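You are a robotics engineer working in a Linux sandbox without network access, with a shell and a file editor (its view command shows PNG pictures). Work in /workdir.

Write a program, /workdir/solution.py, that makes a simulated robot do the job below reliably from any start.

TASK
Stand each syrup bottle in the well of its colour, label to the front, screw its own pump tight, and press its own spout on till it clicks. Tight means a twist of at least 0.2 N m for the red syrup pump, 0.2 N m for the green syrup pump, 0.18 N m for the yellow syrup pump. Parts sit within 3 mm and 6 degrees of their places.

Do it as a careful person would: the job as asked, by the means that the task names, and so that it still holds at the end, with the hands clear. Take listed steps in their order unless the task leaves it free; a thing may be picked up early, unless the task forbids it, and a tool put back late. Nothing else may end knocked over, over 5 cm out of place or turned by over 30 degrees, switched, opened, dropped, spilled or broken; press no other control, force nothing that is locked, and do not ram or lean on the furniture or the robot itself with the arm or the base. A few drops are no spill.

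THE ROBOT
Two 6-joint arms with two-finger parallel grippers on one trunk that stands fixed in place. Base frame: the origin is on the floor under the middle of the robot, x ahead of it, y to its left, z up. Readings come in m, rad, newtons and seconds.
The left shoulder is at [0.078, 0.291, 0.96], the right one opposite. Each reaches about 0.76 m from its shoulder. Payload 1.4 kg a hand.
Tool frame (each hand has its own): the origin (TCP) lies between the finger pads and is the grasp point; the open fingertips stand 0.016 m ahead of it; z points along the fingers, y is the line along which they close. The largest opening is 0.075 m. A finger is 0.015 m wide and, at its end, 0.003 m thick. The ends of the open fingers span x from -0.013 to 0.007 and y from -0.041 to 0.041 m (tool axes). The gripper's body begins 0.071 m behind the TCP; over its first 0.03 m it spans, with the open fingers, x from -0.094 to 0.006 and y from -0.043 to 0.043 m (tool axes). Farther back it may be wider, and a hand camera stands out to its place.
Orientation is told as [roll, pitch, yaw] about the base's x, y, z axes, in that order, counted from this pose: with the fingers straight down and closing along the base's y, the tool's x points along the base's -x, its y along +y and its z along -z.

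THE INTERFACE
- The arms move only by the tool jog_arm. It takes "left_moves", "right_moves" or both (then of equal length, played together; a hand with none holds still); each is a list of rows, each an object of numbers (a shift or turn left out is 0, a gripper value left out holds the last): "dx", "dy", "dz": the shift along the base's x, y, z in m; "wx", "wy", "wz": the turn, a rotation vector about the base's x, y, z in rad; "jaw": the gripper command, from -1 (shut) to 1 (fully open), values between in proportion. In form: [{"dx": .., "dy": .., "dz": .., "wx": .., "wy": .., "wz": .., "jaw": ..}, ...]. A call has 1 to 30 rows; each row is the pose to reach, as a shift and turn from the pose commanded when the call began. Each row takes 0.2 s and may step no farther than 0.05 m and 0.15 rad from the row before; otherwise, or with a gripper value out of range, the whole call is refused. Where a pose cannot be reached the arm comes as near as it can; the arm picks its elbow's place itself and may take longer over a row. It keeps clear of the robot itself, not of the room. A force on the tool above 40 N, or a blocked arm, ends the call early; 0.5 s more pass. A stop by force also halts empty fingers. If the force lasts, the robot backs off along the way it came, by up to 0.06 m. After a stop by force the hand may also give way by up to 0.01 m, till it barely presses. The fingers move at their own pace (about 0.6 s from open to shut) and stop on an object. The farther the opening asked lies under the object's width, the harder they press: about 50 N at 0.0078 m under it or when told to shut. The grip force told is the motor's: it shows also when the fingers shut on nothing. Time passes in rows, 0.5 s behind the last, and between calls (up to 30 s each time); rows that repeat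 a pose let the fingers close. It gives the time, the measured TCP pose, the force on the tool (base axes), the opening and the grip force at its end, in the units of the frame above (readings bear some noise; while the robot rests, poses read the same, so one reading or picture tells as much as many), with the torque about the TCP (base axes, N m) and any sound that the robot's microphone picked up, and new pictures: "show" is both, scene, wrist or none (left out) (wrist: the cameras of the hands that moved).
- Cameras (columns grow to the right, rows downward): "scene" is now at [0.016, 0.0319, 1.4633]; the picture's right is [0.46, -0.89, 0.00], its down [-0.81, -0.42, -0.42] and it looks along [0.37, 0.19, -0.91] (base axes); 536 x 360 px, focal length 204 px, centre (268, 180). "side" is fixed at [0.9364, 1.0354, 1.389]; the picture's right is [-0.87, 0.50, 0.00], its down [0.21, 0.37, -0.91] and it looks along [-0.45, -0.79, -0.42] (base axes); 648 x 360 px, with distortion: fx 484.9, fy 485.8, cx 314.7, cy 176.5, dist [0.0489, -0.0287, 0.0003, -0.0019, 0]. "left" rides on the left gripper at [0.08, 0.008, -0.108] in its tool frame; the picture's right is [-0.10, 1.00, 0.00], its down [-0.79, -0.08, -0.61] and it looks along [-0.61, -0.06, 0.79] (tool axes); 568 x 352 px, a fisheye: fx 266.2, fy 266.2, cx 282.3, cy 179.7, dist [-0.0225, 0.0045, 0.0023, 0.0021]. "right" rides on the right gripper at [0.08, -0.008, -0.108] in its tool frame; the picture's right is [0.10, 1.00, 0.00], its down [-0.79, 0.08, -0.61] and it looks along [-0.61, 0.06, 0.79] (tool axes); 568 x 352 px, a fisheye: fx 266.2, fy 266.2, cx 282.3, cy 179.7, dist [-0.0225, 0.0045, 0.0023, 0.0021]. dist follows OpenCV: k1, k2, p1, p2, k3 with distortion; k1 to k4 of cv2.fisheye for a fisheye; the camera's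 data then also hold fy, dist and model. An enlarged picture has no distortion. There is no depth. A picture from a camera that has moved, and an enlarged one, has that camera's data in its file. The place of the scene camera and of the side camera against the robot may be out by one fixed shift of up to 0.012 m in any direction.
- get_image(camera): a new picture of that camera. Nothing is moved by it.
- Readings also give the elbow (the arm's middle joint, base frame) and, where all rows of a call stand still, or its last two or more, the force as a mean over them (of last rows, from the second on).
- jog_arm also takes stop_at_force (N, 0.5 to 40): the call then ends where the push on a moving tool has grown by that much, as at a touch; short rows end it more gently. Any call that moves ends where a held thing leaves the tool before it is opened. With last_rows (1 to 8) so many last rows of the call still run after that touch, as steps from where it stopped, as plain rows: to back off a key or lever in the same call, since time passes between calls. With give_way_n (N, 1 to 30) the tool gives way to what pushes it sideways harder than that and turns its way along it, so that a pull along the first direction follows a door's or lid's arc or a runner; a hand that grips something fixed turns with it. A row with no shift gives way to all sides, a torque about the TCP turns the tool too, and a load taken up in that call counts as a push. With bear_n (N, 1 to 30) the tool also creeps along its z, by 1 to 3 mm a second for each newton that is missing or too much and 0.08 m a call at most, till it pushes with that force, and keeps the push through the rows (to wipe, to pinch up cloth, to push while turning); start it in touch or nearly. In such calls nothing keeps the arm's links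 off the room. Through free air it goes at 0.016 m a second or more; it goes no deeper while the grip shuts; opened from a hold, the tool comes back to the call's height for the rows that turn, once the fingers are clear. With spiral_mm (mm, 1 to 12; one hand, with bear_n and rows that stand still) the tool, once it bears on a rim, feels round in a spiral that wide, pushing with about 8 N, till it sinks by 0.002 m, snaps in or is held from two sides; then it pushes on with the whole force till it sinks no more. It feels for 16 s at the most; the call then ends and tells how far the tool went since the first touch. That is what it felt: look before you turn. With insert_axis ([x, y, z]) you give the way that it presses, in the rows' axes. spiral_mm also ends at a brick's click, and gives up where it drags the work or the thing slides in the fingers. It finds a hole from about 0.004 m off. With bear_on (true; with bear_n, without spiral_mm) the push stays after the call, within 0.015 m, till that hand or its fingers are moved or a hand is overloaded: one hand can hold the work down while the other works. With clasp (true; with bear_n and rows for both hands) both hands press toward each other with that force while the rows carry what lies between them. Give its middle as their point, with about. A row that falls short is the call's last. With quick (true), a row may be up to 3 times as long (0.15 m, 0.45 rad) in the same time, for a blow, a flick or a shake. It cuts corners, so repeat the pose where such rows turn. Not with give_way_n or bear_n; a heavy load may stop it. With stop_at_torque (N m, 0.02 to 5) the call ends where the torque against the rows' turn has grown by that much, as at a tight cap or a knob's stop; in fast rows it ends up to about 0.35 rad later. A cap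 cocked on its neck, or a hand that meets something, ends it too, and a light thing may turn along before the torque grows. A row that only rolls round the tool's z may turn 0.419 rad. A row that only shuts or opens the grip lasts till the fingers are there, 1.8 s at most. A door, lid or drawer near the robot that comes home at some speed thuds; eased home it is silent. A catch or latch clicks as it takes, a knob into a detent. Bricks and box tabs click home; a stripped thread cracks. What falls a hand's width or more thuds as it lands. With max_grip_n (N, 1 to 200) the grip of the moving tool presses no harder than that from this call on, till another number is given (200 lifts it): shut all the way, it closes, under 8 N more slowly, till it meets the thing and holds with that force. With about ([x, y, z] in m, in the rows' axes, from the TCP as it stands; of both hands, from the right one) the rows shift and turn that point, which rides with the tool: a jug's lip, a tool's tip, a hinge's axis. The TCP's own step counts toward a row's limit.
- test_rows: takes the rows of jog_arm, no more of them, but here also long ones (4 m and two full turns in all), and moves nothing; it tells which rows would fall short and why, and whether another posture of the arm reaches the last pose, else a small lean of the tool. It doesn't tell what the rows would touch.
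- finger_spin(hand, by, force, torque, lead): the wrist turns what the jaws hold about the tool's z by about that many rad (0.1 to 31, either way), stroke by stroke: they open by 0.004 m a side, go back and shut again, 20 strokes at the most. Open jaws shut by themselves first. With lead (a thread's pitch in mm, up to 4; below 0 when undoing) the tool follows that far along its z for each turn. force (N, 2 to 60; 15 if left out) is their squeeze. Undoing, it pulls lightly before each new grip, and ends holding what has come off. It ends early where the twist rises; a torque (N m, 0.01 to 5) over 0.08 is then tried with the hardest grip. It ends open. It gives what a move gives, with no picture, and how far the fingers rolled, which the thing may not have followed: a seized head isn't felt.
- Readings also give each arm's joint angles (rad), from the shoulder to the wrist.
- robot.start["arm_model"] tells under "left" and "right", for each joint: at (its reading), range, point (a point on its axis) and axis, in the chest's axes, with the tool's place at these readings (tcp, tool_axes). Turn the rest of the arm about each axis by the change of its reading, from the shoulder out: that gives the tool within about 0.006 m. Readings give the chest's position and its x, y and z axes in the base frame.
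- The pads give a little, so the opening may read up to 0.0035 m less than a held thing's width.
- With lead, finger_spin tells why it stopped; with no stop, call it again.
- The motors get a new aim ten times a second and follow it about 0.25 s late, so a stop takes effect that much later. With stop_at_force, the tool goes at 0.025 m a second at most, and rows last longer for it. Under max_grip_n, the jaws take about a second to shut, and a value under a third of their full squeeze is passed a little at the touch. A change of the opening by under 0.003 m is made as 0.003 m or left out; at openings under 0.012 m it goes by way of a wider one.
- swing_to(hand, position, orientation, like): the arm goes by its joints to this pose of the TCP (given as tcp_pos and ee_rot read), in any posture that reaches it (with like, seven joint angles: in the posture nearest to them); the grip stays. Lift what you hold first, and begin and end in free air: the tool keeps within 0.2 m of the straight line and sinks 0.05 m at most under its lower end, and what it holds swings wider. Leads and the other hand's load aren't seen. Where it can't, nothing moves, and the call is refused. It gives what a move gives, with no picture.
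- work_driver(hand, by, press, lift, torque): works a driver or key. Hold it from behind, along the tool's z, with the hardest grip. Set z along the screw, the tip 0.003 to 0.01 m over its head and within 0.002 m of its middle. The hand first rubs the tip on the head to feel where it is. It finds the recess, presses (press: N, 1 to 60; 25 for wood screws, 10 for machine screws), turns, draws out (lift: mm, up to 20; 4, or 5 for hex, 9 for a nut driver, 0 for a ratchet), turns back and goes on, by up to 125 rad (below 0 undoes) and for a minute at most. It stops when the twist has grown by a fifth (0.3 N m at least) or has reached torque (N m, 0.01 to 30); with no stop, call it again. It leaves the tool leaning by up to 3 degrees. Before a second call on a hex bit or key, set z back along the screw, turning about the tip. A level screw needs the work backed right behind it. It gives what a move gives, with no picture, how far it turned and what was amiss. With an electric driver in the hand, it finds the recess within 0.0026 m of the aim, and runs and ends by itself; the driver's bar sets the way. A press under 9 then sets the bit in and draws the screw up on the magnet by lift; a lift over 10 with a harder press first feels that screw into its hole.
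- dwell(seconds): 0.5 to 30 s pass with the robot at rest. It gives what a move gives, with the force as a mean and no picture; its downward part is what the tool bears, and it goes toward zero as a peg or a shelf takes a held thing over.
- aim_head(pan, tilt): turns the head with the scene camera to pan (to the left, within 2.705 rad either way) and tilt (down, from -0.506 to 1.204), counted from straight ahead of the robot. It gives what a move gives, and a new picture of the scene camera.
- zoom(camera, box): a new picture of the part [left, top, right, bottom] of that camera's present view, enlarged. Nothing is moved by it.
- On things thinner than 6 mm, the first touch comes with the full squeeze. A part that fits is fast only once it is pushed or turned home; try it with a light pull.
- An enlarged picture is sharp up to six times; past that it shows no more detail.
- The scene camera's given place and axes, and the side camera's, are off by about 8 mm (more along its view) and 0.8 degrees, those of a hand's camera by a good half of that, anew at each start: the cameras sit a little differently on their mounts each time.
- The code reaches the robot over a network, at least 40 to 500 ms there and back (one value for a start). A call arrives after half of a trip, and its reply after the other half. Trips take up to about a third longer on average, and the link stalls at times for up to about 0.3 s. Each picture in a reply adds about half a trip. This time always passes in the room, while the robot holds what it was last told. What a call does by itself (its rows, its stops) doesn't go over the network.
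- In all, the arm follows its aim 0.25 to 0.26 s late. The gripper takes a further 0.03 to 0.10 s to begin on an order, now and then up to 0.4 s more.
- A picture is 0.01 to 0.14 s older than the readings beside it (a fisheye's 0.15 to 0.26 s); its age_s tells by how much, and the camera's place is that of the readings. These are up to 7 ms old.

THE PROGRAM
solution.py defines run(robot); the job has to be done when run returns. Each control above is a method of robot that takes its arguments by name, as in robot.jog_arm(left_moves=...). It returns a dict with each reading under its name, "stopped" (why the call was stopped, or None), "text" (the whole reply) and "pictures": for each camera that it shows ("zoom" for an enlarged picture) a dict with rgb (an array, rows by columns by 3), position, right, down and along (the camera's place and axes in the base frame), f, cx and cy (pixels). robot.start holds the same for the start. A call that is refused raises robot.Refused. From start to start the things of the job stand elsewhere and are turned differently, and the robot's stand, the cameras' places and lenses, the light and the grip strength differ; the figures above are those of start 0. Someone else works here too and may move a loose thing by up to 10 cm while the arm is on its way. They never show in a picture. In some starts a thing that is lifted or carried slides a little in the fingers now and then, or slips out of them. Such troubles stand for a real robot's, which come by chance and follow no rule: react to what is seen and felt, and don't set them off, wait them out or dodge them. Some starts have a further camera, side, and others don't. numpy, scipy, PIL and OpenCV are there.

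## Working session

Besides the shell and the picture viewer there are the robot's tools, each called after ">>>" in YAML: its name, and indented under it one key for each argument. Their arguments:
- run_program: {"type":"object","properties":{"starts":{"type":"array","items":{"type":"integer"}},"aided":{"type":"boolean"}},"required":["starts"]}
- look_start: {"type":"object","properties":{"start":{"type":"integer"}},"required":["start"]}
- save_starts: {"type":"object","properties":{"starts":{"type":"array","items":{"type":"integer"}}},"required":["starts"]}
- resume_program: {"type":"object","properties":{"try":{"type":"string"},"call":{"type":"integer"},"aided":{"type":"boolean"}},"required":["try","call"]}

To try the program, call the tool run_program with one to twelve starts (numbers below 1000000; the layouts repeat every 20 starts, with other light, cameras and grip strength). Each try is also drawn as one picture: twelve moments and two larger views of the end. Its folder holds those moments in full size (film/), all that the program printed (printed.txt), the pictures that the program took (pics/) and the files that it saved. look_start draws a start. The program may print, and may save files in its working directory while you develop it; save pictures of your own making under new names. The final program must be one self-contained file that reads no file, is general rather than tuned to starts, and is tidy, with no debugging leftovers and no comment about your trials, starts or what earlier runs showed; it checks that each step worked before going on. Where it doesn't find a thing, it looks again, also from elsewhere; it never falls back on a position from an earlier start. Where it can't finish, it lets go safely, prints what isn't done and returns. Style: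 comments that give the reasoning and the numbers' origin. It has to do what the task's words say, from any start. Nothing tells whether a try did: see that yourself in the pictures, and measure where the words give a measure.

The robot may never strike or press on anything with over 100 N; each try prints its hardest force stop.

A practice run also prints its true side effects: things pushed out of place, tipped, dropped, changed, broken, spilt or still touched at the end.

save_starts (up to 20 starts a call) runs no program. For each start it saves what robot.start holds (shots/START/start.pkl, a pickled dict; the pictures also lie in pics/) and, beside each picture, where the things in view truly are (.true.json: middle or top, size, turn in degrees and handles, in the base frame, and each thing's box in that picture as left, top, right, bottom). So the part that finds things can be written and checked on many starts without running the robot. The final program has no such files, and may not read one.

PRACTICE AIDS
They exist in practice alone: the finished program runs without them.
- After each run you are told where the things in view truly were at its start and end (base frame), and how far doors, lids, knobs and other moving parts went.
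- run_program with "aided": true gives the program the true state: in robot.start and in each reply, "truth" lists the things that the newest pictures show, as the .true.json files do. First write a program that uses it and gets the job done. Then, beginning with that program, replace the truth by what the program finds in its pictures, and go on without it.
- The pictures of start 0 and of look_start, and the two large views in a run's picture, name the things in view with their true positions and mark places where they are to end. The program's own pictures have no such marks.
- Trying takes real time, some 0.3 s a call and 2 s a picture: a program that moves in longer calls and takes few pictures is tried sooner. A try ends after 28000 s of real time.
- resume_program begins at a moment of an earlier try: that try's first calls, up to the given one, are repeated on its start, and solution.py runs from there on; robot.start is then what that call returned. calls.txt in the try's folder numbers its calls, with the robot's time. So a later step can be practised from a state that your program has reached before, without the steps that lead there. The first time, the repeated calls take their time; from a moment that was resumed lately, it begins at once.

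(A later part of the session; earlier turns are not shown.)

```bash
cd /workdir; cat src/a_geom.py src/b_shapes.py
```

```text
import contextlib
import copy
import itertools
from collections import namedtuple

import cv2
import numpy as np
from scipy.spatial.transform import Rotation

MM = 1e-3
DEG = np.pi / 180
COLOURS = ("red", "green", "yellow")
UP = np.array([0.0, 0.0, 1.0])


class Setback(Exception):
    """A step has not worked."""


# ---------------------------------------------------------------- poses (4 x 4 matrices)

def turn(vector):
    return Rotation.from_rotvec(vector).as_matrix()


def turn_vector(matrix):
    return Rotation.from_matrix(matrix[:3, :3]).as_rotvec()


def squared(axes):
    """The rotation that is nearest to these rounded axes."""
    left, _, right = np.linalg.svd(axes)
    return left @ right


def frame(place=(0, 0, 0), axes=np.eye(3)):
    pose = np.eye(4)
    pose[:3, :3], pose[:3, 3] = axes, place
    return pose


def upright(place, yaw=0.0):
    return frame(place, turn(yaw * UP))


def inverse(pose):
    return frame(-pose[:3, :3].T @ pose[:3, 3], pose[:3, :3].T)


def carry(pose, points):
    return np.asarray(points) @ pose[:3, :3].T + pose[:3, 3]


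def each(matrices, vectors):
    return (matrices @ vectors[..., None])[..., 0]


def raised(pose, height):
    return frame(height * UP) @ pose


def offset(start, end):
    """The shift and the turn (about the pose's own origin, in base axes) between two poses."""
    return np.r_[end[:3, 3] - start[:3, 3], turn_vector(end[:3, :3] @ start[:3, :3].T)]


def nudged(poses, by):
    poses = poses.copy()
    poses[..., :3, 3] += by[:3]
    poses[..., :3, :3] = turn(by[3:]) @ poses[..., :3, :3]
    return poses


def between(path, shift, angle):
    """Poses along a path, without its first, no farther apart than this shift and angle."""
    poses = []
    for start, end in zip(path, path[1:]):
        steps = max(1, int(np.ceil(max(np.divide(apart(start, end), (shift, angle))))))
        poses += [nudged(start, offset(start, end) * (k + 1) / steps) for k in range(steps)]
    return poses


def unit(vector):
    return vector / np.linalg.norm(vector, axis=-1, keepdims=True)


def wrap(angle):
    return (angle + np.pi) % (2 * np.pi) - np.pi


def heading(angle):
    return np.array([np.cos(angle), np.sin(angle), 0.0])


def yaw_of(pose):
    """The turn about the vertical of a pose that is nearly upright."""
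    return np.arctan2(pose[1, 0] - pose[0, 1], pose[0, 0] + pose[1, 1])


def level(pose):
    return upright(pose[:3, 3], yaw_of(pose))


def swing(start, end):
    """The smallest rotation that takes one direction to another."""
    axis = np.cross(unit(start), unit(end))
    size = np.linalg.norm(axis)
    return turn(axis * np.arctan2(size, unit(start) @ unit(end)) / max(size, 1e-12))


def apart(a, b):
    """The distance and the angle between two poses."""
    return np.linalg.norm(a[:3, 3] - b[:3, 3]), np.linalg.norm(turn_vector(inverse(a) @ b))


# ---------------------------------------------------------------- the things' shapes
#
# A shape is a list of convex pieces, each a cloud of points with a paint. All sizes are in mm,
# measured in enlarged pictures. A thing's z is up and its x points from its front to its back.
# A piece hides the outline of the pieces of its own and of lower layers. One with a `facing`
# is flat and shows from that side only. A "cover" only hides. Two paints are mere lines, which
# hide nothing: "edge" stands for any contrast at all, and "rim" for a thin bright line.

Piece = namedtuple("Piece", "points paint layer facing")
LINES = ("edge", "rim")

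TABLE = 0.730
TRAY = TABLE + 4 * MM           # a tray's floor
STAND_TOP = TABLE + 37 * MM
RACK_TOP = TABLE + 103 * MM
PITCH = 85 * MM                 # of the wells, and of the rack's holes
WELL_DEPTH = 28 * MM
BOTTLE_WIDTH = 48 * MM
BOTTLE_HEIGHT = 120 * MM
COLLAR_WIDTH = 33 * MM
TUBE_LENGTH = 95 * MM           # below the collar's lower edge, the pump's origin
PUMP_LOOSE = 114 * MM           # the pump's origin over the bottle's foot, on the thread's start
PUMP_TIGHT = 105 * MM           # and three turns later
STEM_TIP = 43.7 * MM            # over the pump's origin
SPOUT_HOME = 34 * MM
HEAD_WIDTH = 28 * MM


def piece(points, paint, layer=0, facing=None):
    return Piece(np.array(points, float) * MM, paint, layer, facing)


def ring(radius, z, square=0.0):
    """A circle, or with `square` a square of that half-width whose corners have that radius."""
    angles = (np.arange(48) + 0.5) * np.pi / 24
    around = np.c_[np.cos(angles), np.sin(angles)]
    return np.c_[around * radius + np.sign(around) * max(square - radius, 0), np.full(48, z)]


def drum(radius, low, high):
    return np.vstack([ring(radius, low), ring(radius, high)])


def rod(start, end, radius):
    circle = ring(radius, 0) @ swing(UP, np.subtract(end, start)).T
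    return np.vstack([circle + start, circle + end])


def box(xs, ys, zs):
    return np.array(list(itertools.product(xs, ys, zs)), float)


def placed(shape, pose, paint=None, rise=0):
    """A shape as a part of a larger one."""
    return [Piece(carry(pose, p.points), paint or p.paint, p.layer + rise,
                  None if p.facing is None else pose[:3, :3] @ p.facing) for p in shape]


def well(colour):
    """Where a bottle's foot belongs, seen from the middle of the stand's top."""
    return frame([0, (1 - COLOURS.index(colour)) * PITCH, -WELL_DEPTH])


def holes():
    """Where pumps hang, seen from the middle of the rack's top."""
    return [frame([k * PITCH, 0, 0]) for k in (-1, 0, 1)]


def stand_shape():
    shape = [piece(box((-40.9, 40.9), (-123.9, 123.9), (-27.5, 0)), "wood"),
             piece(box((-40.9, 40.9), (-123.9, 123.9), (0,)), "edge", 1)]
    for colour in COLOURS:
        y = well(colour)[1, 3] / MM
        shape += [piece(box((-24.85, 24.85), (y - 24.85, y + 24.85), (0,)), "edge", 2),
                  piece(box((-39, -29), (y - 27, y + 27), (0.4,)), colour, 2),
                  piece(box((-41.4,), (y - 26.8, y + 26.8), (-22.6, -5)), colour, 2, (-1, 0, 0))]
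    return shape


def bottle_shape(colour, foot):
    """A bottle whose foot is "hidden" in a well, "standing" on a top, or "free"."""
    low = {"hidden": WELL_DEPTH / MM, "standing": 1, "free": 2.2}[foot]
    body = np.vstack([ring(7.3, low, 24.1), ring(7.3, 88, 24.1), ring(13, 103)])
    shape = [piece(body, "glass"), piece(drum(13, 103, 120), "glass"),
             piece(ring(12, 120), "rim", 1),
             piece(box((-24.2,), (-16.9, 16.9), (38.3, 81.8)), colour, 2, (-1, 0, 0))]
    # Where the foot touches a top, it makes a bright line. Else its thick floor shows better.
    return shape + {"hidden": [], "standing": [piece(ring(7.3, -0.3, 22.8), "rim", 1)],
                    "free": [piece(ring(5, 4.5, 21.9), "glass", 1)]}[foot]


def pump_shape(colour, whole=True):
    """The pump, or the part that shows above the rack or a bottle."""
    shape = [piece(drum(16.6, 0, 18.05), colour, 1),
             piece(drum(9.1, 18, 24.05), colour, 1),
             piece(ring(16.6, 18.05), "edge", 2),
             piece(drum(6.5, 24, 34.05), "white", 2),
             piece(np.vstack([drum(4, 34, 42), ring(2.8, 43.7)]), "white", 2)]
    if whole:
        shape += [piece(drum(3, -95, -24), "white"),
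                  piece(np.vstack([drum(7, -17, 0), ring(3, -24)]), "cover")]
    return shape


def spout_shape(colour):
    return [piece(drum(7.9, 0, 10.8), colour),
            piece(np.vstack([drum(13.95, 10.8, 19.9), ring(12, 21.9)]), colour),
            piece(ring(12, 21.9), "edge", 1),
            piece(rod((-12, 0, 15.95), (-35.3, 0, 15.2), 3.8), colour),
            piece(rod((-35.3, 0, 15.5), (-40.1, 0, 8.9), 3.7), colour)]


def rack_shape():
    shape = [piece(box((-118, 118), (-22, 22), (-6.3, 0)), "white", 1),
             piece(box((-118, 118), (-22, 22), (0,)), "edge", 2)]
    shape += [piece(carry(hole, ring(8.5, 0) * MM) / MM, "edge", 2) for hole in holes()]
    return shape + [piece(box((118 * end, 112 * end), (-22, 22), (-99, -6.3)), "white")
                    for end in (-1, 1)]


def finger_shape(opening):
    """Both fingers in the tool's frame: the thin end, and the wedge behind it."""
    shape = []
    for side in (-1, 1):
        def cut(z, back, inner, outer):
            return box((back, 5), side * (opening / MM / 2 + np.array([inner, outer])), (z,))
        knee = cut(-11, -31, 1, 7.7)
        shape += [piece(np.vstack([cut(16, -6, 0.1, 2.8), cut(2, -18.5, 0.1, 4), knee]), "black"),
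                  piece(np.vstack([knee, cut(-50, -63, 2.9, 23.8)]), "black")]
    return shape


def outline(shape, eye, step):
    """Points on the shape's edges as they show from `eye`, about `step` apart.

    Gives the points, their tangents and their paints. A convex piece's edge is the hull of its
    picture; that is taken through a lens aimed at the shape, so that no point lies behind it.
    """
    lens = swing(UP, unit(np.vstack([p.points for p in shape if p.paint != "cover"]) - eye).mean(0))

    def flat(points):
        rays = (points - eye) @ lens
        return rays[:, :2] / np.maximum(rays[:, 2:], 1e-3)

    loops = []
    for p in shape:
        ahead = (unit(p.points - eye) @ lens[:, 2]).min() > 0.05
        if ahead and (p.facing is None or unit(eye - p.points.mean(0)) @ p.facing > 0.15):
            hull = cv2.convexHull(np.float32(flat(p.points) * 1e3), returnPoints=False)[:, 0]
            loop = p.points[np.r_[hull, hull[0]]]
            corners = flat(loop)
            outward = unit(np.diff(corners, axis=0) @ [[0, -1], [1, 0]] + 1e-12)
            loops.append((p, loop, outward, (outward * corners[1:]).sum(1)))
    points, tangents, paints = [np.zeros((0, 3))], [np.zeros((0, 3))], []
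    for p, loop, _, _ in loops:
        if p.paint == "cover":
            continue
        run = np.r_[0, np.cumsum(np.linalg.norm(np.diff(loop, axis=0), axis=1))]
        stops = np.arange(step / 2, run[-1], step)
        side = np.searchsorted(run, stops) - 1
        along = unit(loop[side + 1] - loop[side])
        spots = loop[side] + along * (stops - run[side])[:, None]
        seen = np.ones(len(spots), bool)
        margin = 0.5 * MM / np.linalg.norm(spots.mean(0) - eye)
        for other, _, outward, reach in loops:
            if other is not p and other.layer >= p.layer and other.paint not in LINES:
                seen &= (flat(spots) @ outward.T - reach).max(1) > margin
        points.append(spots[seen])
        tangents.append(along[seen])
        paints += [p.paint] * seen.sum()
    return np.vstack(points), np.vstack(tangents), np.array(paints)
```

```bash
cd /workdir; cat src/c_vision.py src/d_arm.py
```

```text
# ---------------------------------------------------------------- fitting shapes to pictures

Fit = namedtuple("Fit", "pose score shown merit")
PAINTS = COLOURS + ("wood", "glass", "rim", "white", "black")
SEARCHED = 160          # outline points that a coarse search scores
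NO_FIT = Fit(None, 0.0, 0.0, -np.inf)


def ramp(values, low, high):
    return np.clip((values - low) / (high - low), 0, 1)


def sample(image, pixels):
    return cv2.remap(image, np.float32(pixels), None, cv2.INTER_LINEAR,
                     borderMode=cv2.BORDER_REPLICATE)


def freedom(lean, yaw, across, height, pivot=(0, 0, 0), azimuth=0.0):
    """How far a pose may be out, as one-sigma twists in the thing's own frame.

    `lean` and `across` may be pairs, for the axis along the azimuth and the one square to it.
    """
    both = np.ones(2)
    twists = np.kron(np.eye(2), turn(azimuth * UP)) * np.r_[lean * both, yaw, across * both, height]
    twists[3:, :3] = np.cross(pivot, twists[:3, :3].T).T
    return twists


def twisted(pose, twist):
    return pose @ frame(twist[3:], turn(twist[:3]))


def camera_of(picture):
    return frame(picture["position"],
                 squared(np.c_[picture["right"], picture["down"], picture["along"]]))


class View:
    """A picture without distortion, taken from `eye`. Shapes are posed in the camera's frame."""

    def __init__(self, picture):
        self.focal = picture["f"]
        self.centre = np.array([picture["cx"], picture["cy"]]) - 0.5
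        self.eye = camera_of(picture)
        self.rgb = cv2.GaussianBlur(np.float32(picture["rgb"]), (0, 0), 0.8)
        self.size = np.array(self.rgb.shape[1::-1])
        self.open = np.ones(self.rgb.shape[:2], np.uint8)
        self.maps = self.paint_maps()

    def paint_maps(self):
        """For each paint, a picture that is higher by about 1 inside it than outside."""
        # The table, the card and the floor are grey, which tells the light's cast.
        pixels = self.rgb[::4, ::4].reshape(-1, 3)
        top, low = pixels.max(1), pixels.min(1)
        grey = pixels[(low > 45) & (top < 240) & (low > 0.8 * top)]
        cast = np.median(grey / grey.mean(1, keepdims=True), 0) if len(grey) > 200 else np.ones(3)
        r, g, b = cv2.split(self.rgb / np.float32(cast))
        top, low = np.maximum(np.maximum(r, g), b) + 8, np.minimum(np.minimum(r, g), b) + 8
        # Hue is the colour's lead over the other channels as a share of the brightness, so
        # shade leaves it alone. The pink trays reach 0.3 in red. The wood is near 0.27 in yellow,
        # and so is a yellow top that mirrors the lamp, so both count as partly yellow.
        warm = (np.minimum(r, g) - b) / top
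        tan = ramp(r - g, -0.04 * top, 0.02 * top)
        return {"red": ramp((r - np.maximum(g, b)) / top, 0.3, 0.5) * ramp(warm, 0.3, 0.2),
                "green": ramp((g - np.maximum(r, b)) / top, 0.1, 0.3),
                "yellow": (0.4 * ramp(warm, 0.1, 0.25) + 0.6 * ramp(warm, 0.3, 0.52)) * tan,
                "pink": ramp((r - g) / top, 0.08, 0.2) * ramp(warm, 0.1, 0.04),
                "grey": ramp(low / top, 0.75, 0.9),
                "wood": ramp(warm, 0.06, 0.18) * tan,
                # Frosted glass adds a white haze, which lifts the darkest channel by a tenth.
                "glass": np.log(low) / 0.12,
                "rim": np.log(low) / 0.1,
                "white": np.log(low) / 0.5,
                "black": -np.log(top) / 0.6}

    def project(self, points):
        return points[..., :2] / np.maximum(points[..., 2:], 1e-3) * self.focal + self.centre

    def pixels(self, spots):
        return self.project(carry(inverse(self.eye), spots))

    def spot(self, pixel, height):
        """The point of this height in the base frame that a pixel shows."""
        ray = self.eye[:3, :3] @ np.r_[(pixel - self.centre) / self.focal, 1]
        return self.eye[:3, 3] + ray * (height - self.eye[2, 3]) / min(ray[2], -1e-3)

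    def without(self, shape, pose, margin):
        """The mask of what can be seen, less this shape and a margin around it."""
        mask = self.open.copy()
        for p in shape:
            points = carry(pose, p.points)
            if points[:, 2].min() > 0.01:
                hull = cv2.convexHull(np.int32(self.project(points)))
                cv2.fillConvexPoly(mask, hull, 0)
                width = 2 * margin * self.focal / points[:, 2].mean()
                cv2.polylines(mask, [hull], True, 0, max(1, int(width)))
        return mask

    def unmasked(self):
        view = copy.copy(self)
        view.open = np.ones_like(self.open)
        return view

    def hide(self, shape, pose, margin=1.5 * MM):
        """Leaves what lies behind this shape out of all later fits."""
        self.open = self.without(shape, pose, margin)

    def blobs(self, paint, mask):
        """The middle pixels of the patches of this paint."""
        _, _, stats, middles = cv2.connectedComponentsWithStats(mask * (self.maps[paint] > 0.5))
        return middles[1:][stats[1:, cv2.CC_STAT_AREA] >= 20]

    def shows(self, pixels):
        spots = np.clip(np.int32(pixels + 0.5), 0, self.size - 1)
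        inside = ((pixels > 2) & (pixels < self.size - 3)).all(-1)
        return inside & (self.open[spots[..., 1], spots[..., 0]] > 0)

    def edges(self, shape, pose, step):
        """The outline's points, their pixels, their outward normals there and their paints."""
        points, tangents, paints = outline(shape, inverse(pose)[:3, 3], step)
        ahead = carry(pose, points)[:, 2] > 0.02
        points, tangents, paints = points[ahead], tangents[ahead], paints[ahead]
        pixels = self.project(carry(pose, points))
        along = self.project(carry(pose, points + 0.1 * MM * tangents)) - pixels
        return points, pixels, unit(along @ [[0, -1], [1, 0]] + 1e-12), paints

    def contrast(self, shape, pose, twists, reach):
        """For each twist of the pose, how well the paints end where the outline says.

        The paints are compared `reach` inside and outside of the outline.
        """
        points, _, normals, paints = self.edges(shape, pose, 2 * MM)
        chosen = np.flatnonzero(np.isin(paints, PAINTS))
        if len(chosen) < 8:
            return np.zeros(len(twists))
        chosen = chosen[::len(chosen) // SEARCHED + 1]
        points, normals, paints = points[chosen], normals[chosen], paints[chosen]
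        spread = max(1.0, reach * self.focal / np.median(carry(pose, points)[:, 2]))
        axes = np.float32(pose[:3, :3] @ turn(twists[:, :3]))
        places = np.float32(carry(pose, twists[:, 3:]))
        total, weights = 0.0, 0.0
        for paint in set(paints):
            mine = paints == paint
            pixels = np.float32(self.project(
                np.float32(points[mine]) @ axes.transpose(0, 2, 1) + places[:, None]))
            level = self.blurred(paint, spread / 2)
            inner, outer = (sample(level, pixels + np.float32(s * spread * normals[mine]))
                            for s in (-1, 1))
            if paint == "rim":
                inner, outer = sample(level, pixels), np.maximum(inner, outer)
            # Chance edges match glass far more often than they match a colour.
            weight = 0.5 if paint in ("glass", "wood") else 1.0
            total += weight * (np.clip(inner - outer, -0.3, 1) * self.shows(pixels)).sum(1)
            weights += weight * mine.sum()
        return total / weights

    def blurred(self, paint, sigma):
        key = (paint, round(2 * np.log2(sigma)))
        if key not in self.maps:
            self.maps[key] = cv2.GaussianBlur(self.maps[paint], (0, 0), 2 ** (key[1] / 2))
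        return self.maps[key]

    def search(self, shape, pose, free, tries):
        """The best pose within about 2.5 sigma: random poses, then ever finer ones near the best."""
        chance = np.random.default_rng(0)
        amounts = chance.normal(size=(tries, 6)) * 1.2
        amounts[0] = 0
        arm = np.ptp(np.vstack([p.points for p in shape]), axis=0).max() / 2
        moves = np.linalg.norm(free[3:], axis=0) + arm * np.linalg.norm(free[:3], axis=0)
        for reach in (3 * MM, 2.4 * MM, 1.8 * MM, 1.3 * MM, 1 * MM):
            scores = self.contrast(shape, pose, amounts @ free.T, reach)
            scores -= 0.004 * (amounts ** 2).sum(1)
            best = amounts[np.argsort(-scores)[:16]]
            steps = np.minimum(0.5, 0.8 * reach / np.maximum(moves, 1e-9))
            amounts = np.repeat(best, min(60, tries // 16), 0)
            amounts = np.vstack([best, amounts + chance.normal(size=amounts.shape) * steps])
        return twisted(pose, free @ best[0]), scores.max()

    def nearest_edges(self, pixels, normals, paints, span, depth):
        """How far along each normal the fitting edge lies, and whether there is one."""
        offsets = np.arange(-span - 2, span + 2.1, 0.5)
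        lines = pixels[:, None] + offsets[:, None] * normals[:, None]
        sideways = (normals @ [[0, 1], [-1, 0]])[:, None]

        def profile(image, out=0.0):
            return sum(sample(image, lines + out * normals[:, None] + s * sideways)
                       for s in (-1.5, 0, 1.5)) / 3

        rgb = profile(self.rgb)
        slope = np.linalg.norm(rgb[:, 5:-3] - rgb[:, 3:-5], axis=2)
        merit = ramp(slope, 2, 14)
        for paint in set(paints) & set(PAINTS):
            mine = paints == paint
            level = profile(self.maps[paint])[mine]
            # A white part in shade may also be darker than what lies behind it.
            merit[mine] = np.maximum(ramp(level[:, :-8] - level[:, 8:], 0.1, 0.7),
                                     merit[mine] * 0.6 * (paint == "white"))
            if paint == "glass":
                slope[mine] = level[:, 3:-5] - level[:, 5:-3]
            if paint == "rim":
                width = max(2.0, 1.5 * MM * self.focal / depth)
                smooth = self.blurred(paint, width / 4)
                inner, middle, outer = (profile(smooth, s * width)[mine, 4:-4] for s in (-1, 0, 1))
                slope[mine] = middle - (inner + outer) / 2
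                merit[mine] = ramp(middle - np.maximum(inner, outer), 0.0, 0.7)
        before, here, after = slope[:, :-2], slope[:, 1:-1], slope[:, 2:]
        offsets = offsets[5:-5]
        merit = merit[:, 1:-1] * (here >= before) * (here > after)
        merit *= (0.7 + 0.3 * here / (here.max(1, keepdims=True) + 1e-6))
        merit *= np.exp(-(offsets / span) ** 2)
        at = np.arange(len(pixels)), merit.argmax(1)
        peak = (before - after)[at] / np.minimum((before - 2 * here + after)[at], -1e-6)
        return offsets[at[1]] + np.clip(peak, -1, 1) / 4, merit[at] > 0.08

    def refine(self, shape, pose, expected, free, spans):
        """Draws the outline onto the picture's edges, looking for them within ever fewer pixels."""
        stiffness = np.linalg.inv(free @ free.T + 1e-12 * np.eye(6))
        depth = np.linalg.norm(carry(pose, shape[0].points.mean(0)))
        step = np.clip(6 * depth / self.focal, 1 * MM, 4 * MM)
        for span in spans:
            points, pixels, normals, paints = self.edges(shape, pose, step)
            shown = self.shows(pixels)
            if shown.sum() < 20:
                return NO_FIT
            points, pixels, normals, paints = (a[shown] for a in (points, pixels, normals, paints))
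            offsets, found = self.nearest_edges(pixels, normals, paints, span, depth)
            target = (normals * pixels).sum(1) + offsets
            coloured = np.isin(paints, COLOURS)
            # Neighbouring points err together, so each counts as if good to 1.5 px only, and
            # the faint, doubled edges of glass to 3 px.
            trust = 1 / np.where(paints == "glass", 3.0, 1.5) ** 2
            # Only a colour's edge is sure to be the right one when it is found far off.
            doubt = np.where(coloured, span / 3, min(span / 4, 2))
            for _ in range(4):
                seen = carry(pose, points)
                miss = target - (normals * self.project(seen)).sum(1)
                pull = np.c_[normals, -(normals * seen[:, :2]).sum(1) / seen[:, 2]]
                pull = (pull * self.focal / seen[:, 2:]) @ pose[:3, :3]
                slopes = np.c_[np.cross(points, pull), pull]
                weights = found * trust / (1 + (miss / doubt) ** 2)
                back = inverse(pose) @ expected
                strayed = np.r_[turn_vector(back), back[:3, 3]]
                pose = twisted(pose, np.linalg.solve(slopes.T * weights @ slopes + stiffness,
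                                                     slopes.T * weights @ miss + stiffness @ strayed))
        # From close by, the shapes' own errors of half a millimetre come to more than 1.5 px.
        close = max(1.5, 0.5 * MM * self.focal / depth)
        merit = np.average(found * np.exp(-(miss / close) ** 2), weights=trust)
        # The surest paint that is in view decides whether the thing is there at all.
        judges = coloured if coloured.sum() >= 20 else np.ones(len(paints), bool)
        return Fit(pose, (found & (abs(miss) < close))[judges].mean(), shown.mean(),
                   merit - 0.002 * strayed @ stiffness @ strayed)

    def find(self, shape, expected, free, tries=3000):
        """The best fit of a shape near where it is expected."""
        searched = self.search(shape, expected, free, tries)[0]
        wide, narrow = (20, 14, 10, 7, 5, 3.5, 2.5, 2.5), (7, 5, 3.5, 2.5, 2.5)
        return max((self.refine(shape, pose, expected, free, spans)
                    for pose, spans in ((searched, wide), (searched, narrow), (expected, narrow))),
                   key=lambda fit: fit.merit)


def enlarged(robot, camera, low, high):
    return View(robot.zoom(camera=camera, box=[int(v) for v in (*low, *high)])["pictures"]["zoom"])
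# ---------------------------------------------------------------- the arms

FINGERS_DOWN = np.diag([-1.0, 1.0, -1.0])
WIDEST = 75 * MM
# The joints' stiffness in N m per rad, from the torque readings while pressing on a firm top.
STIFFNESS = np.array([200, 320, 220, 30, 17, 7])
MOST_LAG = np.repeat([15 * MM, 3 * DEG], 3)
ROW = ("dx", "dy", "dz", "wx", "wy", "wz")


def angle_about(axis, start, end):
    """The turn about an axis that takes one direction nearest to another."""
    return np.arctan2(np.cross(start, end) @ axis,
                      (start * end).sum(-1) - (start @ axis) * (end @ axis))


class Joints:
    """An arm's chain: a turntable, three parallel hinges, and two wrist axes that cross."""

    def __init__(self, model, chest):
        real = np.any(model["axis"], axis=1)
        self.points = carry(chest, model["point"])[real]
        self.axes = unit(np.array(model["axis"])[real] @ chest[:3, :3].T)
        self.limits = (np.array(model["range"]) - np.array(model["at"])[:, None])[real]
        self.tool = chest @ frame(model["tcp"], squared(np.transpose(model["tool_axes"])))
        last = self.axes[5]
        self.wrist = self.points[5] + last * ((self.points[4] - self.points[5]) @ last)

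    def solve(self, poses):
        """For many tool poses, the joints' turns since the start and the reach that is left."""
        base, shoulder, elbow, knuckle = self.points[:4]
        table, hinge, _, _, fifth, sixth = self.axes
        moves = poses @ inverse(self.tool)
        wrist = each(moves[:, :3, :3], self.wrist) + moves[:, :3, 3]
        q1 = angle_about(table, self.wrist - base, wrist - base)
        back = turn(-q1[:, None] * table)
        wrist, axes = base + each(back, wrist - base), back @ moves[:, :3, :3]
        side = np.sign(np.cross(hinge, sixth) @ fifth)
        pitch = angle_about(hinge, fifth, side * np.cross(hinge, axes @ sixth))
        pitched = turn(pitch[:, None] * hinge)
        axes = pitched.transpose(0, 2, 1) @ axes
        q5 = angle_about(fifth, sixth, axes @ sixth)
        q6 = angle_about(sixth, fifth, turn(-q5[:, None] * fifth) @ axes @ fifth)
        span = wrist + pitched @ (knuckle - self.wrist) - shoulder
        upper, fore = elbow - shoulder, knuckle - elbow
        bend = angle_about(hinge, upper, fore)
        cosine = ((span ** 2).sum(1) - upper @ upper - fore @ fore) / (
            2 * np.linalg.norm(upper) * np.linalg.norm(fore))
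        q3 = np.sign(bend) * np.arccos(np.clip(cosine, -1, 1)) - bend
        q2 = angle_about(hinge, upper + turn(q3[:, None] * hinge) @ fore, span)
        return (np.c_[q1, q2, q3, wrap(pitch - q2 - q3), q5, q6],
                np.linalg.norm(upper) + np.linalg.norm(fore) - np.linalg.norm(span, axis=1))

    def room(self, poses):
        """For many tool poses, how far the joints stay from their limits; below 0 if out of reach."""
        angles, reach = self.solve(poses)
        room = np.minimum(angles - self.limits[:, 0], self.limits[:, 1] - angles).min(1)
        # A nearly straight elbow gains no more reach, so there 3 mm that are left count as a degree.
        return np.minimum(room, (reach - 8 * MM) / (3 * MM) * DEG)

    def jacobian(self, pose):
        """The tool's shift and turn for a turn of each joint."""
        moved, columns = np.eye(4), []
        for point, axis, angle in zip(self.points, self.axes, self.solve(pose[None])[0][0]):
            now = moved[:3, :3] @ axis
            columns.append(np.r_[np.cross(now, pose[:3, 3] - carry(moved, point)), now])
            moved = moved @ frame(point, turn(angle * axis)) @ frame(-point)
        return np.transpose(columns)


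class Arm:
    """One arm. Its true pose is its reading plus an error, which every look measures anew."""

    def __init__(self, robot, side):
        self.robot, self.side = robot, side
        start = robot.start
        chest = frame(start["chest position"], np.transpose(start["chest axes"]))
        self.joints = Joints(start["arm_model"][side], chest)
        self.base = self.joints.points[0]
        self.error = np.zeros(6)
        self.load = self.hold = None    # the thing in the fingers, and its pose in the tool's frame
        self.way = None                 # the load's way out of its seat, unless that is straight up
        self.at = None                  # the thing that the fingers are round, held or not
        self.sounds = []
        self.note(start)
        self.command, self.lag = self.reading, np.zeros(6)
        self.picture = start["pictures"].get(side) or robot.get_image(camera=side)["pictures"][side]
        # Where the camera is said to sit in the tool's frame, and where it is found to sit.
        self.mount = self.camera = inverse(self.reading) @ camera_of(self.picture)
        # The picture's far sides would stretch the rest of an enlargement out of all use.
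        height, width = self.picture["rgb"].shape[:2]
        self.field = np.array([[0.2 * width, 0], [0.8 * width, height]])

    def __str__(self):
        return f"the {self.side} arm"

    def note(self, reply):
        def value(name):
            return np.array(reply[f"{self.side}_{name}"])
        axes = Rotation.from_euler("xyz", value("ee_rot")).as_matrix() @ FINGERS_DOWN
        self.reading = frame(value("tcp_pos"), axes)
        self.opening = value("grip_width")
        self.force, self.torque = value("force"), value("ft_torque")
        self.sounds += [reply["heard"]] if reply.get("heard") else []

    @property
    def pose(self):
        return nudged(self.reading, self.error)

    @property
    def load_pose(self):
        return self.pose @ self.hold

    @property
    def slack(self):
        """The command under which the tool would stay where it is without pushing on anything."""
        return nudged(self.reading, self.lag)

    def locate(self, pose):
        self.error = offset(self.reading, pose)

    def room(self, poses):
        return self.joints.room(nudged(poses, -self.error))

    def balls(self, opening):
        """The room that the hand and its load take, if the fingers open at least this far."""
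        balls = hand_balls(max(self.opening, opening))
        if self.load:
            points = carry(self.hold, self.load.points[::5])
            balls = np.vstack([balls, np.c_[points, np.zeros(len(points))]])
        return balls

    def jog(self, commands, opening=None, **options):
        """Plays these commanded poses as rows; tells why it was stopped, if it was."""
        jaw = {} if opening is None else {"jaw": float(np.clip(2 * opening / WIDEST - 1, -1, 1))}
        for first in range(0, len(commands), 30):
            part = commands[first:first + 30]
            rows = [dict(zip(ROW, offset(self.command, pose).tolist()), **jaw) for pose in part]
            reply = self.robot.jog_arm(**{self.side + "_moves": rows}, **options)
            self.note(reply)
            stopped = reply["stopped"]
            # A stop takes the command back to where the tool has got.
            self.command = self.slack if stopped else part[-1]
            if self.load and (self.opening < KINDS[self.load.kind].width / 2
                              or "left the tool" in (stopped or "")):
                thing, self.load, self.way = self.load, None, None
                thing.put(None)
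                raise Setback(f"{thing} has slipped out of the fingers")
            if stopped:
                return stopped
        return None

    def follow(self, aims, pace, **options):
        """Commands these poses in turn, by about `pace` a row."""
        commands = between([self.command] + aims, pace, min(0.14, 5 * pace))
        # The arm goes on creeping for about a second after its last step.
        return self.jog(commands + commands[-1:] * 3, **options)

    def move(self, poses, pace=30 * MM, touching=False, **options):
        """Brings the tool through these true poses.

        Each move in free air measures how far the soft joints lag, and later moves allow for it.
        """
        if not touching and self.room(np.array(poses)).min() < -DEG:
            raise Setback(f"{self} does not reach far enough")
        stopped = self.follow([nudged(pose, self.lag - self.error) for pose in poses], pace, **options)
        if not touching:
            # A part of the lag is chance, so only a part of each change is taken over.
            self.lag += 0.7 * (offset(self.reading, self.command) - self.lag)
            self.lag = np.clip(self.lag, -MOST_LAG, MOST_LAG)
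        return stopped

    def shift(self, by, pace, **options):
        """Moves without a turn, which leaves the wrist's play where it is: the surest small move."""
        return self.follow([frame(by) @ self.command], pace, **options)

    def push(self, slack, force):
        """Pushes straight down with about this force, from the command that pushes with none.

        A command that only went down would also push forward, as the joints give unequally.
        """
        jacobian = self.joints.jacobian(self.reading)
        return self.follow([nudged(slack, jacobian @ (-force * jacobian[2] / STIFFNESS))], 1.5 * MM)

    def settle(self, pose, within):
        """Comes to rest at a pose close by, in spite of the joints' friction."""
        for _ in range(4):
            miss = pose[:3, 3] - self.pose[:3, 3]
            if np.linalg.norm(miss) < within:
                break
            self.shift(0.7 * miss, 1 * MM)

    def grip(self, opening, **options):
        self.jog([self.command] * 3, opening, **options)

    def pixels(self, pose, spots):
        """Where the hand's camera shows these points when the tool has this pose."""
        rays = carry(inverse(pose @ self.camera), spots)
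        sideways = np.linalg.norm(rays[:, :2], axis=1, keepdims=True) + 1e-9
        # In a fisheye the distance from the centre goes with the angle.
        pixels = rays[:, :2] / sideways * np.arctan2(sideways, rays[:, 2:]) * self.picture["f"]
        return pixels + (self.picture["cx"], self.picture["cy"])

    def sees(self, pose, spots):
        """The share of these points that lies well within the field, when the tool has this pose."""
        pixels = self.pixels(pose, spots)
        return ((pixels > self.field[0] + 20) & (pixels < self.field[1] - 20)).all(1).mean()

    def view(self, spots, margin):
        """An enlarged picture of these points and of `margin` around them, the fingers masked."""
        pixels = self.pixels(self.pose, spots)
        distance = np.linalg.norm(spots - (self.pose @ self.camera)[:3, 3], axis=1).mean()
        spare = margin / distance * self.picture["f"]
        low = np.clip(pixels.min(0) - spare, self.field[0], self.field[1] - 60)
        high = np.clip(pixels.max(0) + spare, low + 60, self.field[1])
        view = enlarged(self.robot, self.side, low, high)
        self.reading = view.eye @ inverse(self.mount)
        view.eye = self.pose @ self.camera
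        view.hide(finger_shape(self.opening), inverse(self.camera))
        return view
```

```bash
cd /workdir; cat src/e_things.py src/f_plan.py
```

```text
# ---------------------------------------------------------------- the things and the room they take

def choice(good, poor=()):
    """Angles to choose from, each with its cost."""
    return {**dict.fromkeys(good, 0), **dict.fromkeys(poor, 3)}


# How each kind is handled: its width between the pads, the pads' height on it, how far it must
# rise to come clear of a seat, and in degrees how far it may sway on that way, and the hand's
# headings, tilts and sideways leans on it.
Kind = namedtuple("Kind", "width pads lift sways headings tilts leans")
KINDS = {
    # A slide in the fingers shows most surely if the camera faces the label.
    "bottle": Kind(BOTTLE_WIDTH, 72 * MM, 45 * MM, [0], choice([0], [90, 180, 270]),
                   choice([10, 20, 30, 40]), [0]),
    "pump": Kind(COLLAR_WIDTH, 12 * MM, 118 * MM, range(0, 30, 5), choice(range(0, 360, 15)),
                 choice(range(15, 55, 5)), [0]),
    # The nozzle has to pass between the fingers. A hand that leans can take a spout from close
    # beside the rack; the light spout then squares itself to the pads.
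    "spout": Kind(HEAD_WIDTH, 17 * MM, 25 * MM, [0],
                  choice([-40, -20, 0, 20, 40, 145, 160, 180, 200, 215], [-50, 50]),
                  choice(range(-20, 50, 10), [50]), [0, -5, 5, -10, 10]),
}
PAD = np.array([1, 0, 10]) * MM     # where the fingers touch a thing, in the tool's frame
GAP = 16 * MM                       # how much wider than a thing the fingers come to it

Column = namedtuple("Column", "middle axes half radius top")


class Thing:
    """A part, the thing that it sits in or on, if any, and its pose, if that is known."""

    def __init__(self, kind, colour=None):
        self.kind, self.colour = kind, colour
        self.seat = self.local = None
        self.fast = False       # whether it is home: in its well, tight, or clicked
        self.handled = False    # whether it has been in the fingers
        self.plain = False      # whether it is a bottle whose label has yet to be found
        self.failed_ways = []   # the grips with which taking it has gone wrong

    def __str__(self):
        return f"the {self.colour} {self.kind}" if self.colour else f"the {self.kind}"

    def put(self, pose, seat=None):
        self.seat, self.local = seat, inverse(seat.pose) @ pose if seat else pose

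    @property
    def known(self):
        return all(thing.local is not None for thing in [self] + self.supports())

    @property
    def pose(self):
        return self.seat.pose @ self.local if self.seat else self.local

    @property
    def shape(self):
        if self.kind == "bottle":
            foot = "hidden" if self.seat else "standing" if self.known else "free"
            return [p for p in bottle_shape(self.colour, foot)
                    if not (self.plain and p.paint == self.colour)]
        if self.kind == "pump":
            return pump_shape(self.colour, whole=self.seat is None)
        if self.kind == "spout":
            return spout_shape(self.colour)
        return {"stand": stand_shape, "rack": rack_shape}[self.kind]()

    @property
    def points(self):
        return np.vstack([p.points for p in self.shape])

    @property
    def spots(self):
        return carry(self.pose, self.points)

    @property
    def middle(self):
        return self.spots.mean(0)

    def supports(self):
        return [self.seat] + self.seat.supports() if self.seat else []

    @property
    def base(self):
        return ([self] + self.supports())[-1]

    def columns(self):
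        """Each solid piece as a rounded column, from its top down to the table."""
        for p in self.shape:
            if p.paint not in LINES and np.ptp(p.points[:, 2]) > 0 and p.facing is None:
                points = carry(self.pose, p.points)
                plan = np.float32(points[:, :2] / MM)
                middle, size, angle = cv2.minAreaRect(plan)
                corners = size[0] * size[1] - cv2.contourArea(cv2.convexHull(plan))
                radius = min(np.sqrt(max(corners, 0) / (4 - np.pi)), min(size) / 2)
                yield Column(np.array(middle) * MM, turn(angle * DEG * UP)[:2, :2],
                             np.array(size) / 2 * MM, radius * MM, points[:, 2].max())


def spots_of(things):
    """Points that are spread evenly over these things' outlines, as seen from above the robot."""
    return np.vstack([carry(thing.pose, outline(thing.shape, carry(inverse(thing.pose), 1.2 * UP),
                                                8 * MM)[0]) for thing in things])


def hand_balls(opening):
    """The hand as balls (x, y, z, radius) in the tool's frame.

    Those far from the TCP are padded by some 5 mm, which a turn of 2 degrees makes there.
    """
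    balls = [(x, y, z, 15) for x in (-84, -57, -31, -4) for y in (-33, 0, 33) for z in (-81, -105)]
    balls += [(-10, 0, -65, 12), (45, 0, -115, 24), (80, -6, -108, 25), (80, 6, -108, 25)]
    for z, thick, xs in ((15, 3, (4, -5)), (2, 6, (3, -16)), (-11, 9, (1, -13, -27)),
                         (-30, 17, (-3, -22, -40)), (-50, 26, (-8, -30, -52))):
        balls += [(x, side * (opening / MM + thick) / 2, z, thick / 2)
                  for x in xs for side in (-1, 1)]
    return np.array(balls) * MM


def gaps(columns, poses, balls):
    """For each pose and column, the least gap to the balls; 0.05 m stands for any wider one."""
    result = np.full((len(poses), len(columns)), 0.05)
    spots = balls[:, :3] @ poses[:, :3, :3].transpose(0, 2, 1) + poses[:, None, :3, 3]
    low, high = (spots - balls[:, 3:]).min(1), (spots + balls[:, 3:]).max(1)
    for k, column in enumerate(columns):
        reach = abs(column.axes) @ column.half + 0.05
        near = ((low < np.r_[column.middle + reach, column.top + 0.05]).all(1)
                & (high[:, :2] > column.middle - reach).all(1))
        out = abs((spots[near, :, :2] - column.middle) @ column.axes) - column.half + column.radius
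        aside = np.hypot(*np.maximum(out, 0).transpose(2, 0, 1)) - column.radius
        above = spots[near, :, 2] - column.top
        gap = np.where((aside > 0) & (above > 0), np.hypot(aside, above), np.maximum(aside, above))
        result[near, k] = np.minimum((gap - balls[:, 3]).min(1, initial=1), 0.05)
    return result
# ---------------------------------------------------------------- planning

LOOK_BACK = 90 * MM     # the hand comes to a thing, and leaves it, over this length of its own z
STRAIGHT = 30 * MM      # a thing leaves its seat straight up for at least this far
LEAST_GAP = 2 * MM
WIDE_GAP = 40 * MM      # kept where the hand has not looked yet: the readings may be out by 25 mm
LEAST_ROOM = 5 * DEG
RELAY_COST = 6          # what one more setting down is worth, against the costs of `strain`

Leg = namedtuple("Leg", "arm grip rest way")


class Rest(namedtuple("Rest", "local seat cost", defaults=[0.0])):
    """A place for a thing: a pose against its seat or, without a seat, in the base frame."""

    @property
    def pose(self):
        return self.seat.pose @ self.local if self.seat else self.local


def hand_axes(azimuth, tilt):
    """The hand facing along the azimuth, its fingers tilted that way from straight down."""
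    return turn(azimuth * UP) @ turn([0, -tilt, 0]) @ FINGERS_DOWN


def azimuth_of(hand):
    return np.arctan2(-hand[0, 1], hand[1, 1])


def bearing(arm, pose):
    """The azimuth at which the arm points straight out to this pose."""
    out = pose[:2, 3] - arm.base[:2]
    return np.arctan2(out[1], out[0])


def grip_on(kind, azimuth, tilt, lean=0.0):
    """The tool's pose in the frame of the thing that it grips."""
    axes = turn(lean * heading(azimuth)) @ hand_axes(azimuth, tilt)
    return frame(KINDS[kind].pads * UP, axes) @ frame(-PAD)


def backed(poses, distance):
    return poses @ frame([0, 0, -distance])


def drawn_out(arm, poses, pivots, height, sway):
    """Poses after a rise along an axis through the pivots that leans toward the arm's base."""
    leans = turn(sway * np.cross(UP, unit((arm.base - pivots) * [1, 1, 0])))
    drawn = poses.copy()
    drawn[..., :3, :3] = leans @ poses[..., :3, :3]
    drawn[..., :3, 3] = pivots + each(leans, poses[..., :3, 3] - pivots + height * UP)
    return drawn


def stretch(arm, hands):
    """How awkward these tool poses are for the arm and for its camera."""
    room = arm.room(hands)
    # Near 25 degrees of tilt the camera sees a thing best, from the side and from above.
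    tilt = np.arctan2(-hands[:, 2, 0], -hands[:, 2, 2])
    return np.where(room < LEAST_ROOM, np.inf,
                    3 * np.exp(-abs(room - LEAST_ROOM) / (5 * DEG)) + (tilt / (20 * DEG) - 1.25) ** 2)


def lifting(arm, hands, kind):
    """For each of a kind's sways, how awkward it is to lift such a thing from these tool poses."""
    return np.array([stretch(arm, drawn_out(arm, hands, hands[:, :3, 3], kind.lift, sway * DEG))
                     + sway / 8 for sway in kind.sways])


def strain(arm, hands, kind, columns, lift=True):
    """How awkward it is to come to each of these tool poses; infinite where it can't be done."""
    cost = stretch(arm, hands)
    near = np.flatnonzero(np.isfinite(cost))
    if len(near):
        hands = hands[near]
        stations = [hands, backed(hands, LOOK_BACK / 2), backed(hands, LOOK_BACK)]
        reaches = [stretch(arm, poses) for poses in stations]
        if lift:
            reaches += [stretch(arm, raised(hands, STRAIGHT)), lifting(arm, hands, kind).min(0)]
        balls = hand_balls(kind.width + GAP)
        gap = np.min([gaps(columns, poses, balls) for poses in stations], axis=0)
        crowding = 3 * np.exp((LEAST_GAP - gap) / (6 * MM)).sum(1)
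        cost[near] = np.where(gap.min(1) < LEAST_GAP, np.inf, np.max(reaches, axis=0) + crowding)
    return cost


def way_out(arm, pose, pivot):
    """Tells the load's pose at any height on its way out of a seat, or into it.

    An arm can't lift a pump straight up by its tube's length from a far place. Once the thick
    body is out, the pump may lean, as long as the tube passes through the middle of the hole.
    """
    kind = KINDS[arm.load.kind]
    sway = kind.sways[lifting(arm, (pose @ inverse(arm.hold))[None], kind).argmin()] * DEG
    return lambda height: drawn_out(arm, pose, pivot, height,
                                    sway * ramp(height, STRAIGHT, 100 * MM))


def next_leg(arms, thing, goals, rests, columns):
    """The next carry on the cheapest way to one of the goals, with up to two rests between.

    A rest lets the other arm take the thing over, or the same arm take it from another side.
    """
    if not goals:
        raise Setback(f"there is no place for {thing}")
    kind = KINDS[thing.kind]
    ways = list(itertools.product(kind.headings, kind.tilts))
    grips = np.array([[grip_on(thing.kind, *np.radians([*way, lean])) for way in ways]
                      for lean in kind.leans])
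    tolls = np.tile([kind.headings[azimuth] + kind.tilts[tilt] for azimuth, tilt in ways], len(arms))

    def costs(places, choices=grips[0], hands=arms):
        """Indexed by place, and by arm and way together."""
        poses = (np.array([place.pose for place in places])[:, None] @ choices).reshape(-1, 4, 4)
        return np.hstack([strain(arm, poses, kind, columns)
                          .reshape(len(places), -1) for arm in hands])

    holders = [arm for arm in arms if arm.load is thing]
    if holders:
        held = inverse(holders[0].hold)
    else:
        leaning = np.vstack([costs([thing], choices) + abs(lean) / 4
                             for lean, choices in zip(kind.leans, grips)])
        taking = leaning.min(0) + tolls
        np.add.at(taking, thing.failed_ways, 3)

    def first_carry(places, placing):
        extra = np.array([[place.cost] for place in places])
        return costs(places, held[None], holders) + extra if holders else taking + placing + extra

    ending = costs(goals)
    places, total = goals, first_carry(goals, ending)
    if rests and total.min() > RELAY_COST:
        resting, ending = costs(rests), ending + [[goal.cost] for goal in goals]
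        onward, stopping = ending, resting + [[rest.cost] for rest in rests]
        for _ in range(2):
            remaining = RELAY_COST + (resting + tolls + onward.min(0)).min(1, keepdims=True)
            onward = np.vstack([ending, stopping + remaining])
        places, total = goals + rests, np.vstack([total, first_carry(rests, resting) + remaining])
    if not np.isfinite(total.min()):
        raise Setback(f"no arm can take {thing} to its place")
    place, way = np.unravel_index(total.argmin(), total.shape)
    if holders:
        return Leg(holders[0], held, places[place], None)
    grip = grips[leaning[:, way].argmin(), way % len(ways)]
    return Leg(arms[way // len(ways)], grip, places[place], way)


def best_stroke(arms, pump, columns):
    """The arm, the tilt and the first and last azimuth for strokes that turn a pump clockwise."""
    options = []
    for arm, tilt in itertools.product(arms, np.radians(range(15, 50, 5))):
        azimuths = bearing(arm, pump.pose) + np.radians(range(120, -125, -5))
        hands = frame(pump.pose[:3, 3]) @ np.array([grip_on("pump", a, tilt) for a in azimuths])
        cost = strain(arm, hands, KINDS["pump"], columns, lift=False)
        # Over more than 80 degrees the arm's errors change enough to tug at the bottle.
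        for steps in (16, 12, 9, 6, 4):
            options += [(cost[k:k + steps + 1].max() + 32 / steps, arm, tilt, *azimuths[[k, k + steps]])
                        for k in range(len(cost) - steps)]
    cost, *stroke = min(options, key=lambda option: option[0])
    if not np.isfinite(cost):
        raise Setback(f"no arm has room to turn {pump}")
    return stroke


def route(arm, goal, columns, balls):
    """A way through free air: up, across and down, as low and as straight as is clear."""
    ends = arm.pose, goal

    def facing(pose):
        """The hand's azimuth, counted from the arm's own so that it never wraps round."""
        return bearing(arm, pose) + wrap(azimuth_of(pose) - bearing(arm, pose))

    def via(pose, height, inward):
        return frame(max(height - pose[2, 3], 0) * UP - inward * heading(bearing(arm, pose))) @ pose

    swung = facing(goal) - facing(ends[0])
    end_gaps = gaps(columns, np.array(ends), balls)
    least_room = min(arm.room(np.array(ends)).min() - DEG, 2 * DEG)
    best, best_cost = None, np.inf
    for rise, inward in itertools.product(np.arange(-0.12, 0.22, 0.02), np.arange(0, 0.13, 0.04)):
        height = max(pose[2, 3] for pose in ends) + rise
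        first, last = (via(pose, height, inward) for pose in ends)
        halves = [nudged(pose, np.r_[0, 0, 0, sign * swung / 2 * UP])
                  for pose, sign in ((first, 1), (last, -1))]
        path = [ends[0], first, nudged(halves[0], offset(*halves) / 2), last, goal]
        length = sum(apart(a, b)[0] for a, b in zip(path, path[1:]))
        if length > best_cost:
            continue
        poses = np.array(between(path, 10 * MM, 4 * DEG))
        gap = gaps(columns, poses, balls)
        # A column that is near at either end has to be left behind little by little.
        away = np.linalg.norm(poses[:, None, :3, 3] - np.array(ends)[:, :3, 3], axis=2)
        wanted = np.minimum((end_gaps + 0.2 * away[..., None]).min(1) - MM, WIDE_GAP)
        cost = length + np.max(wanted - gap, initial=0) / (10 * MM)
        clear = (gap > np.minimum(end_gaps.min(0) - 4 * MM, 10 * MM)).all()
        if clear and cost < best_cost and arm.room(poses).min() > least_room:
            best, best_cost = path[1:], cost
    if best is None:
        raise Setback(f"{arm} has no free way")
    return best
```

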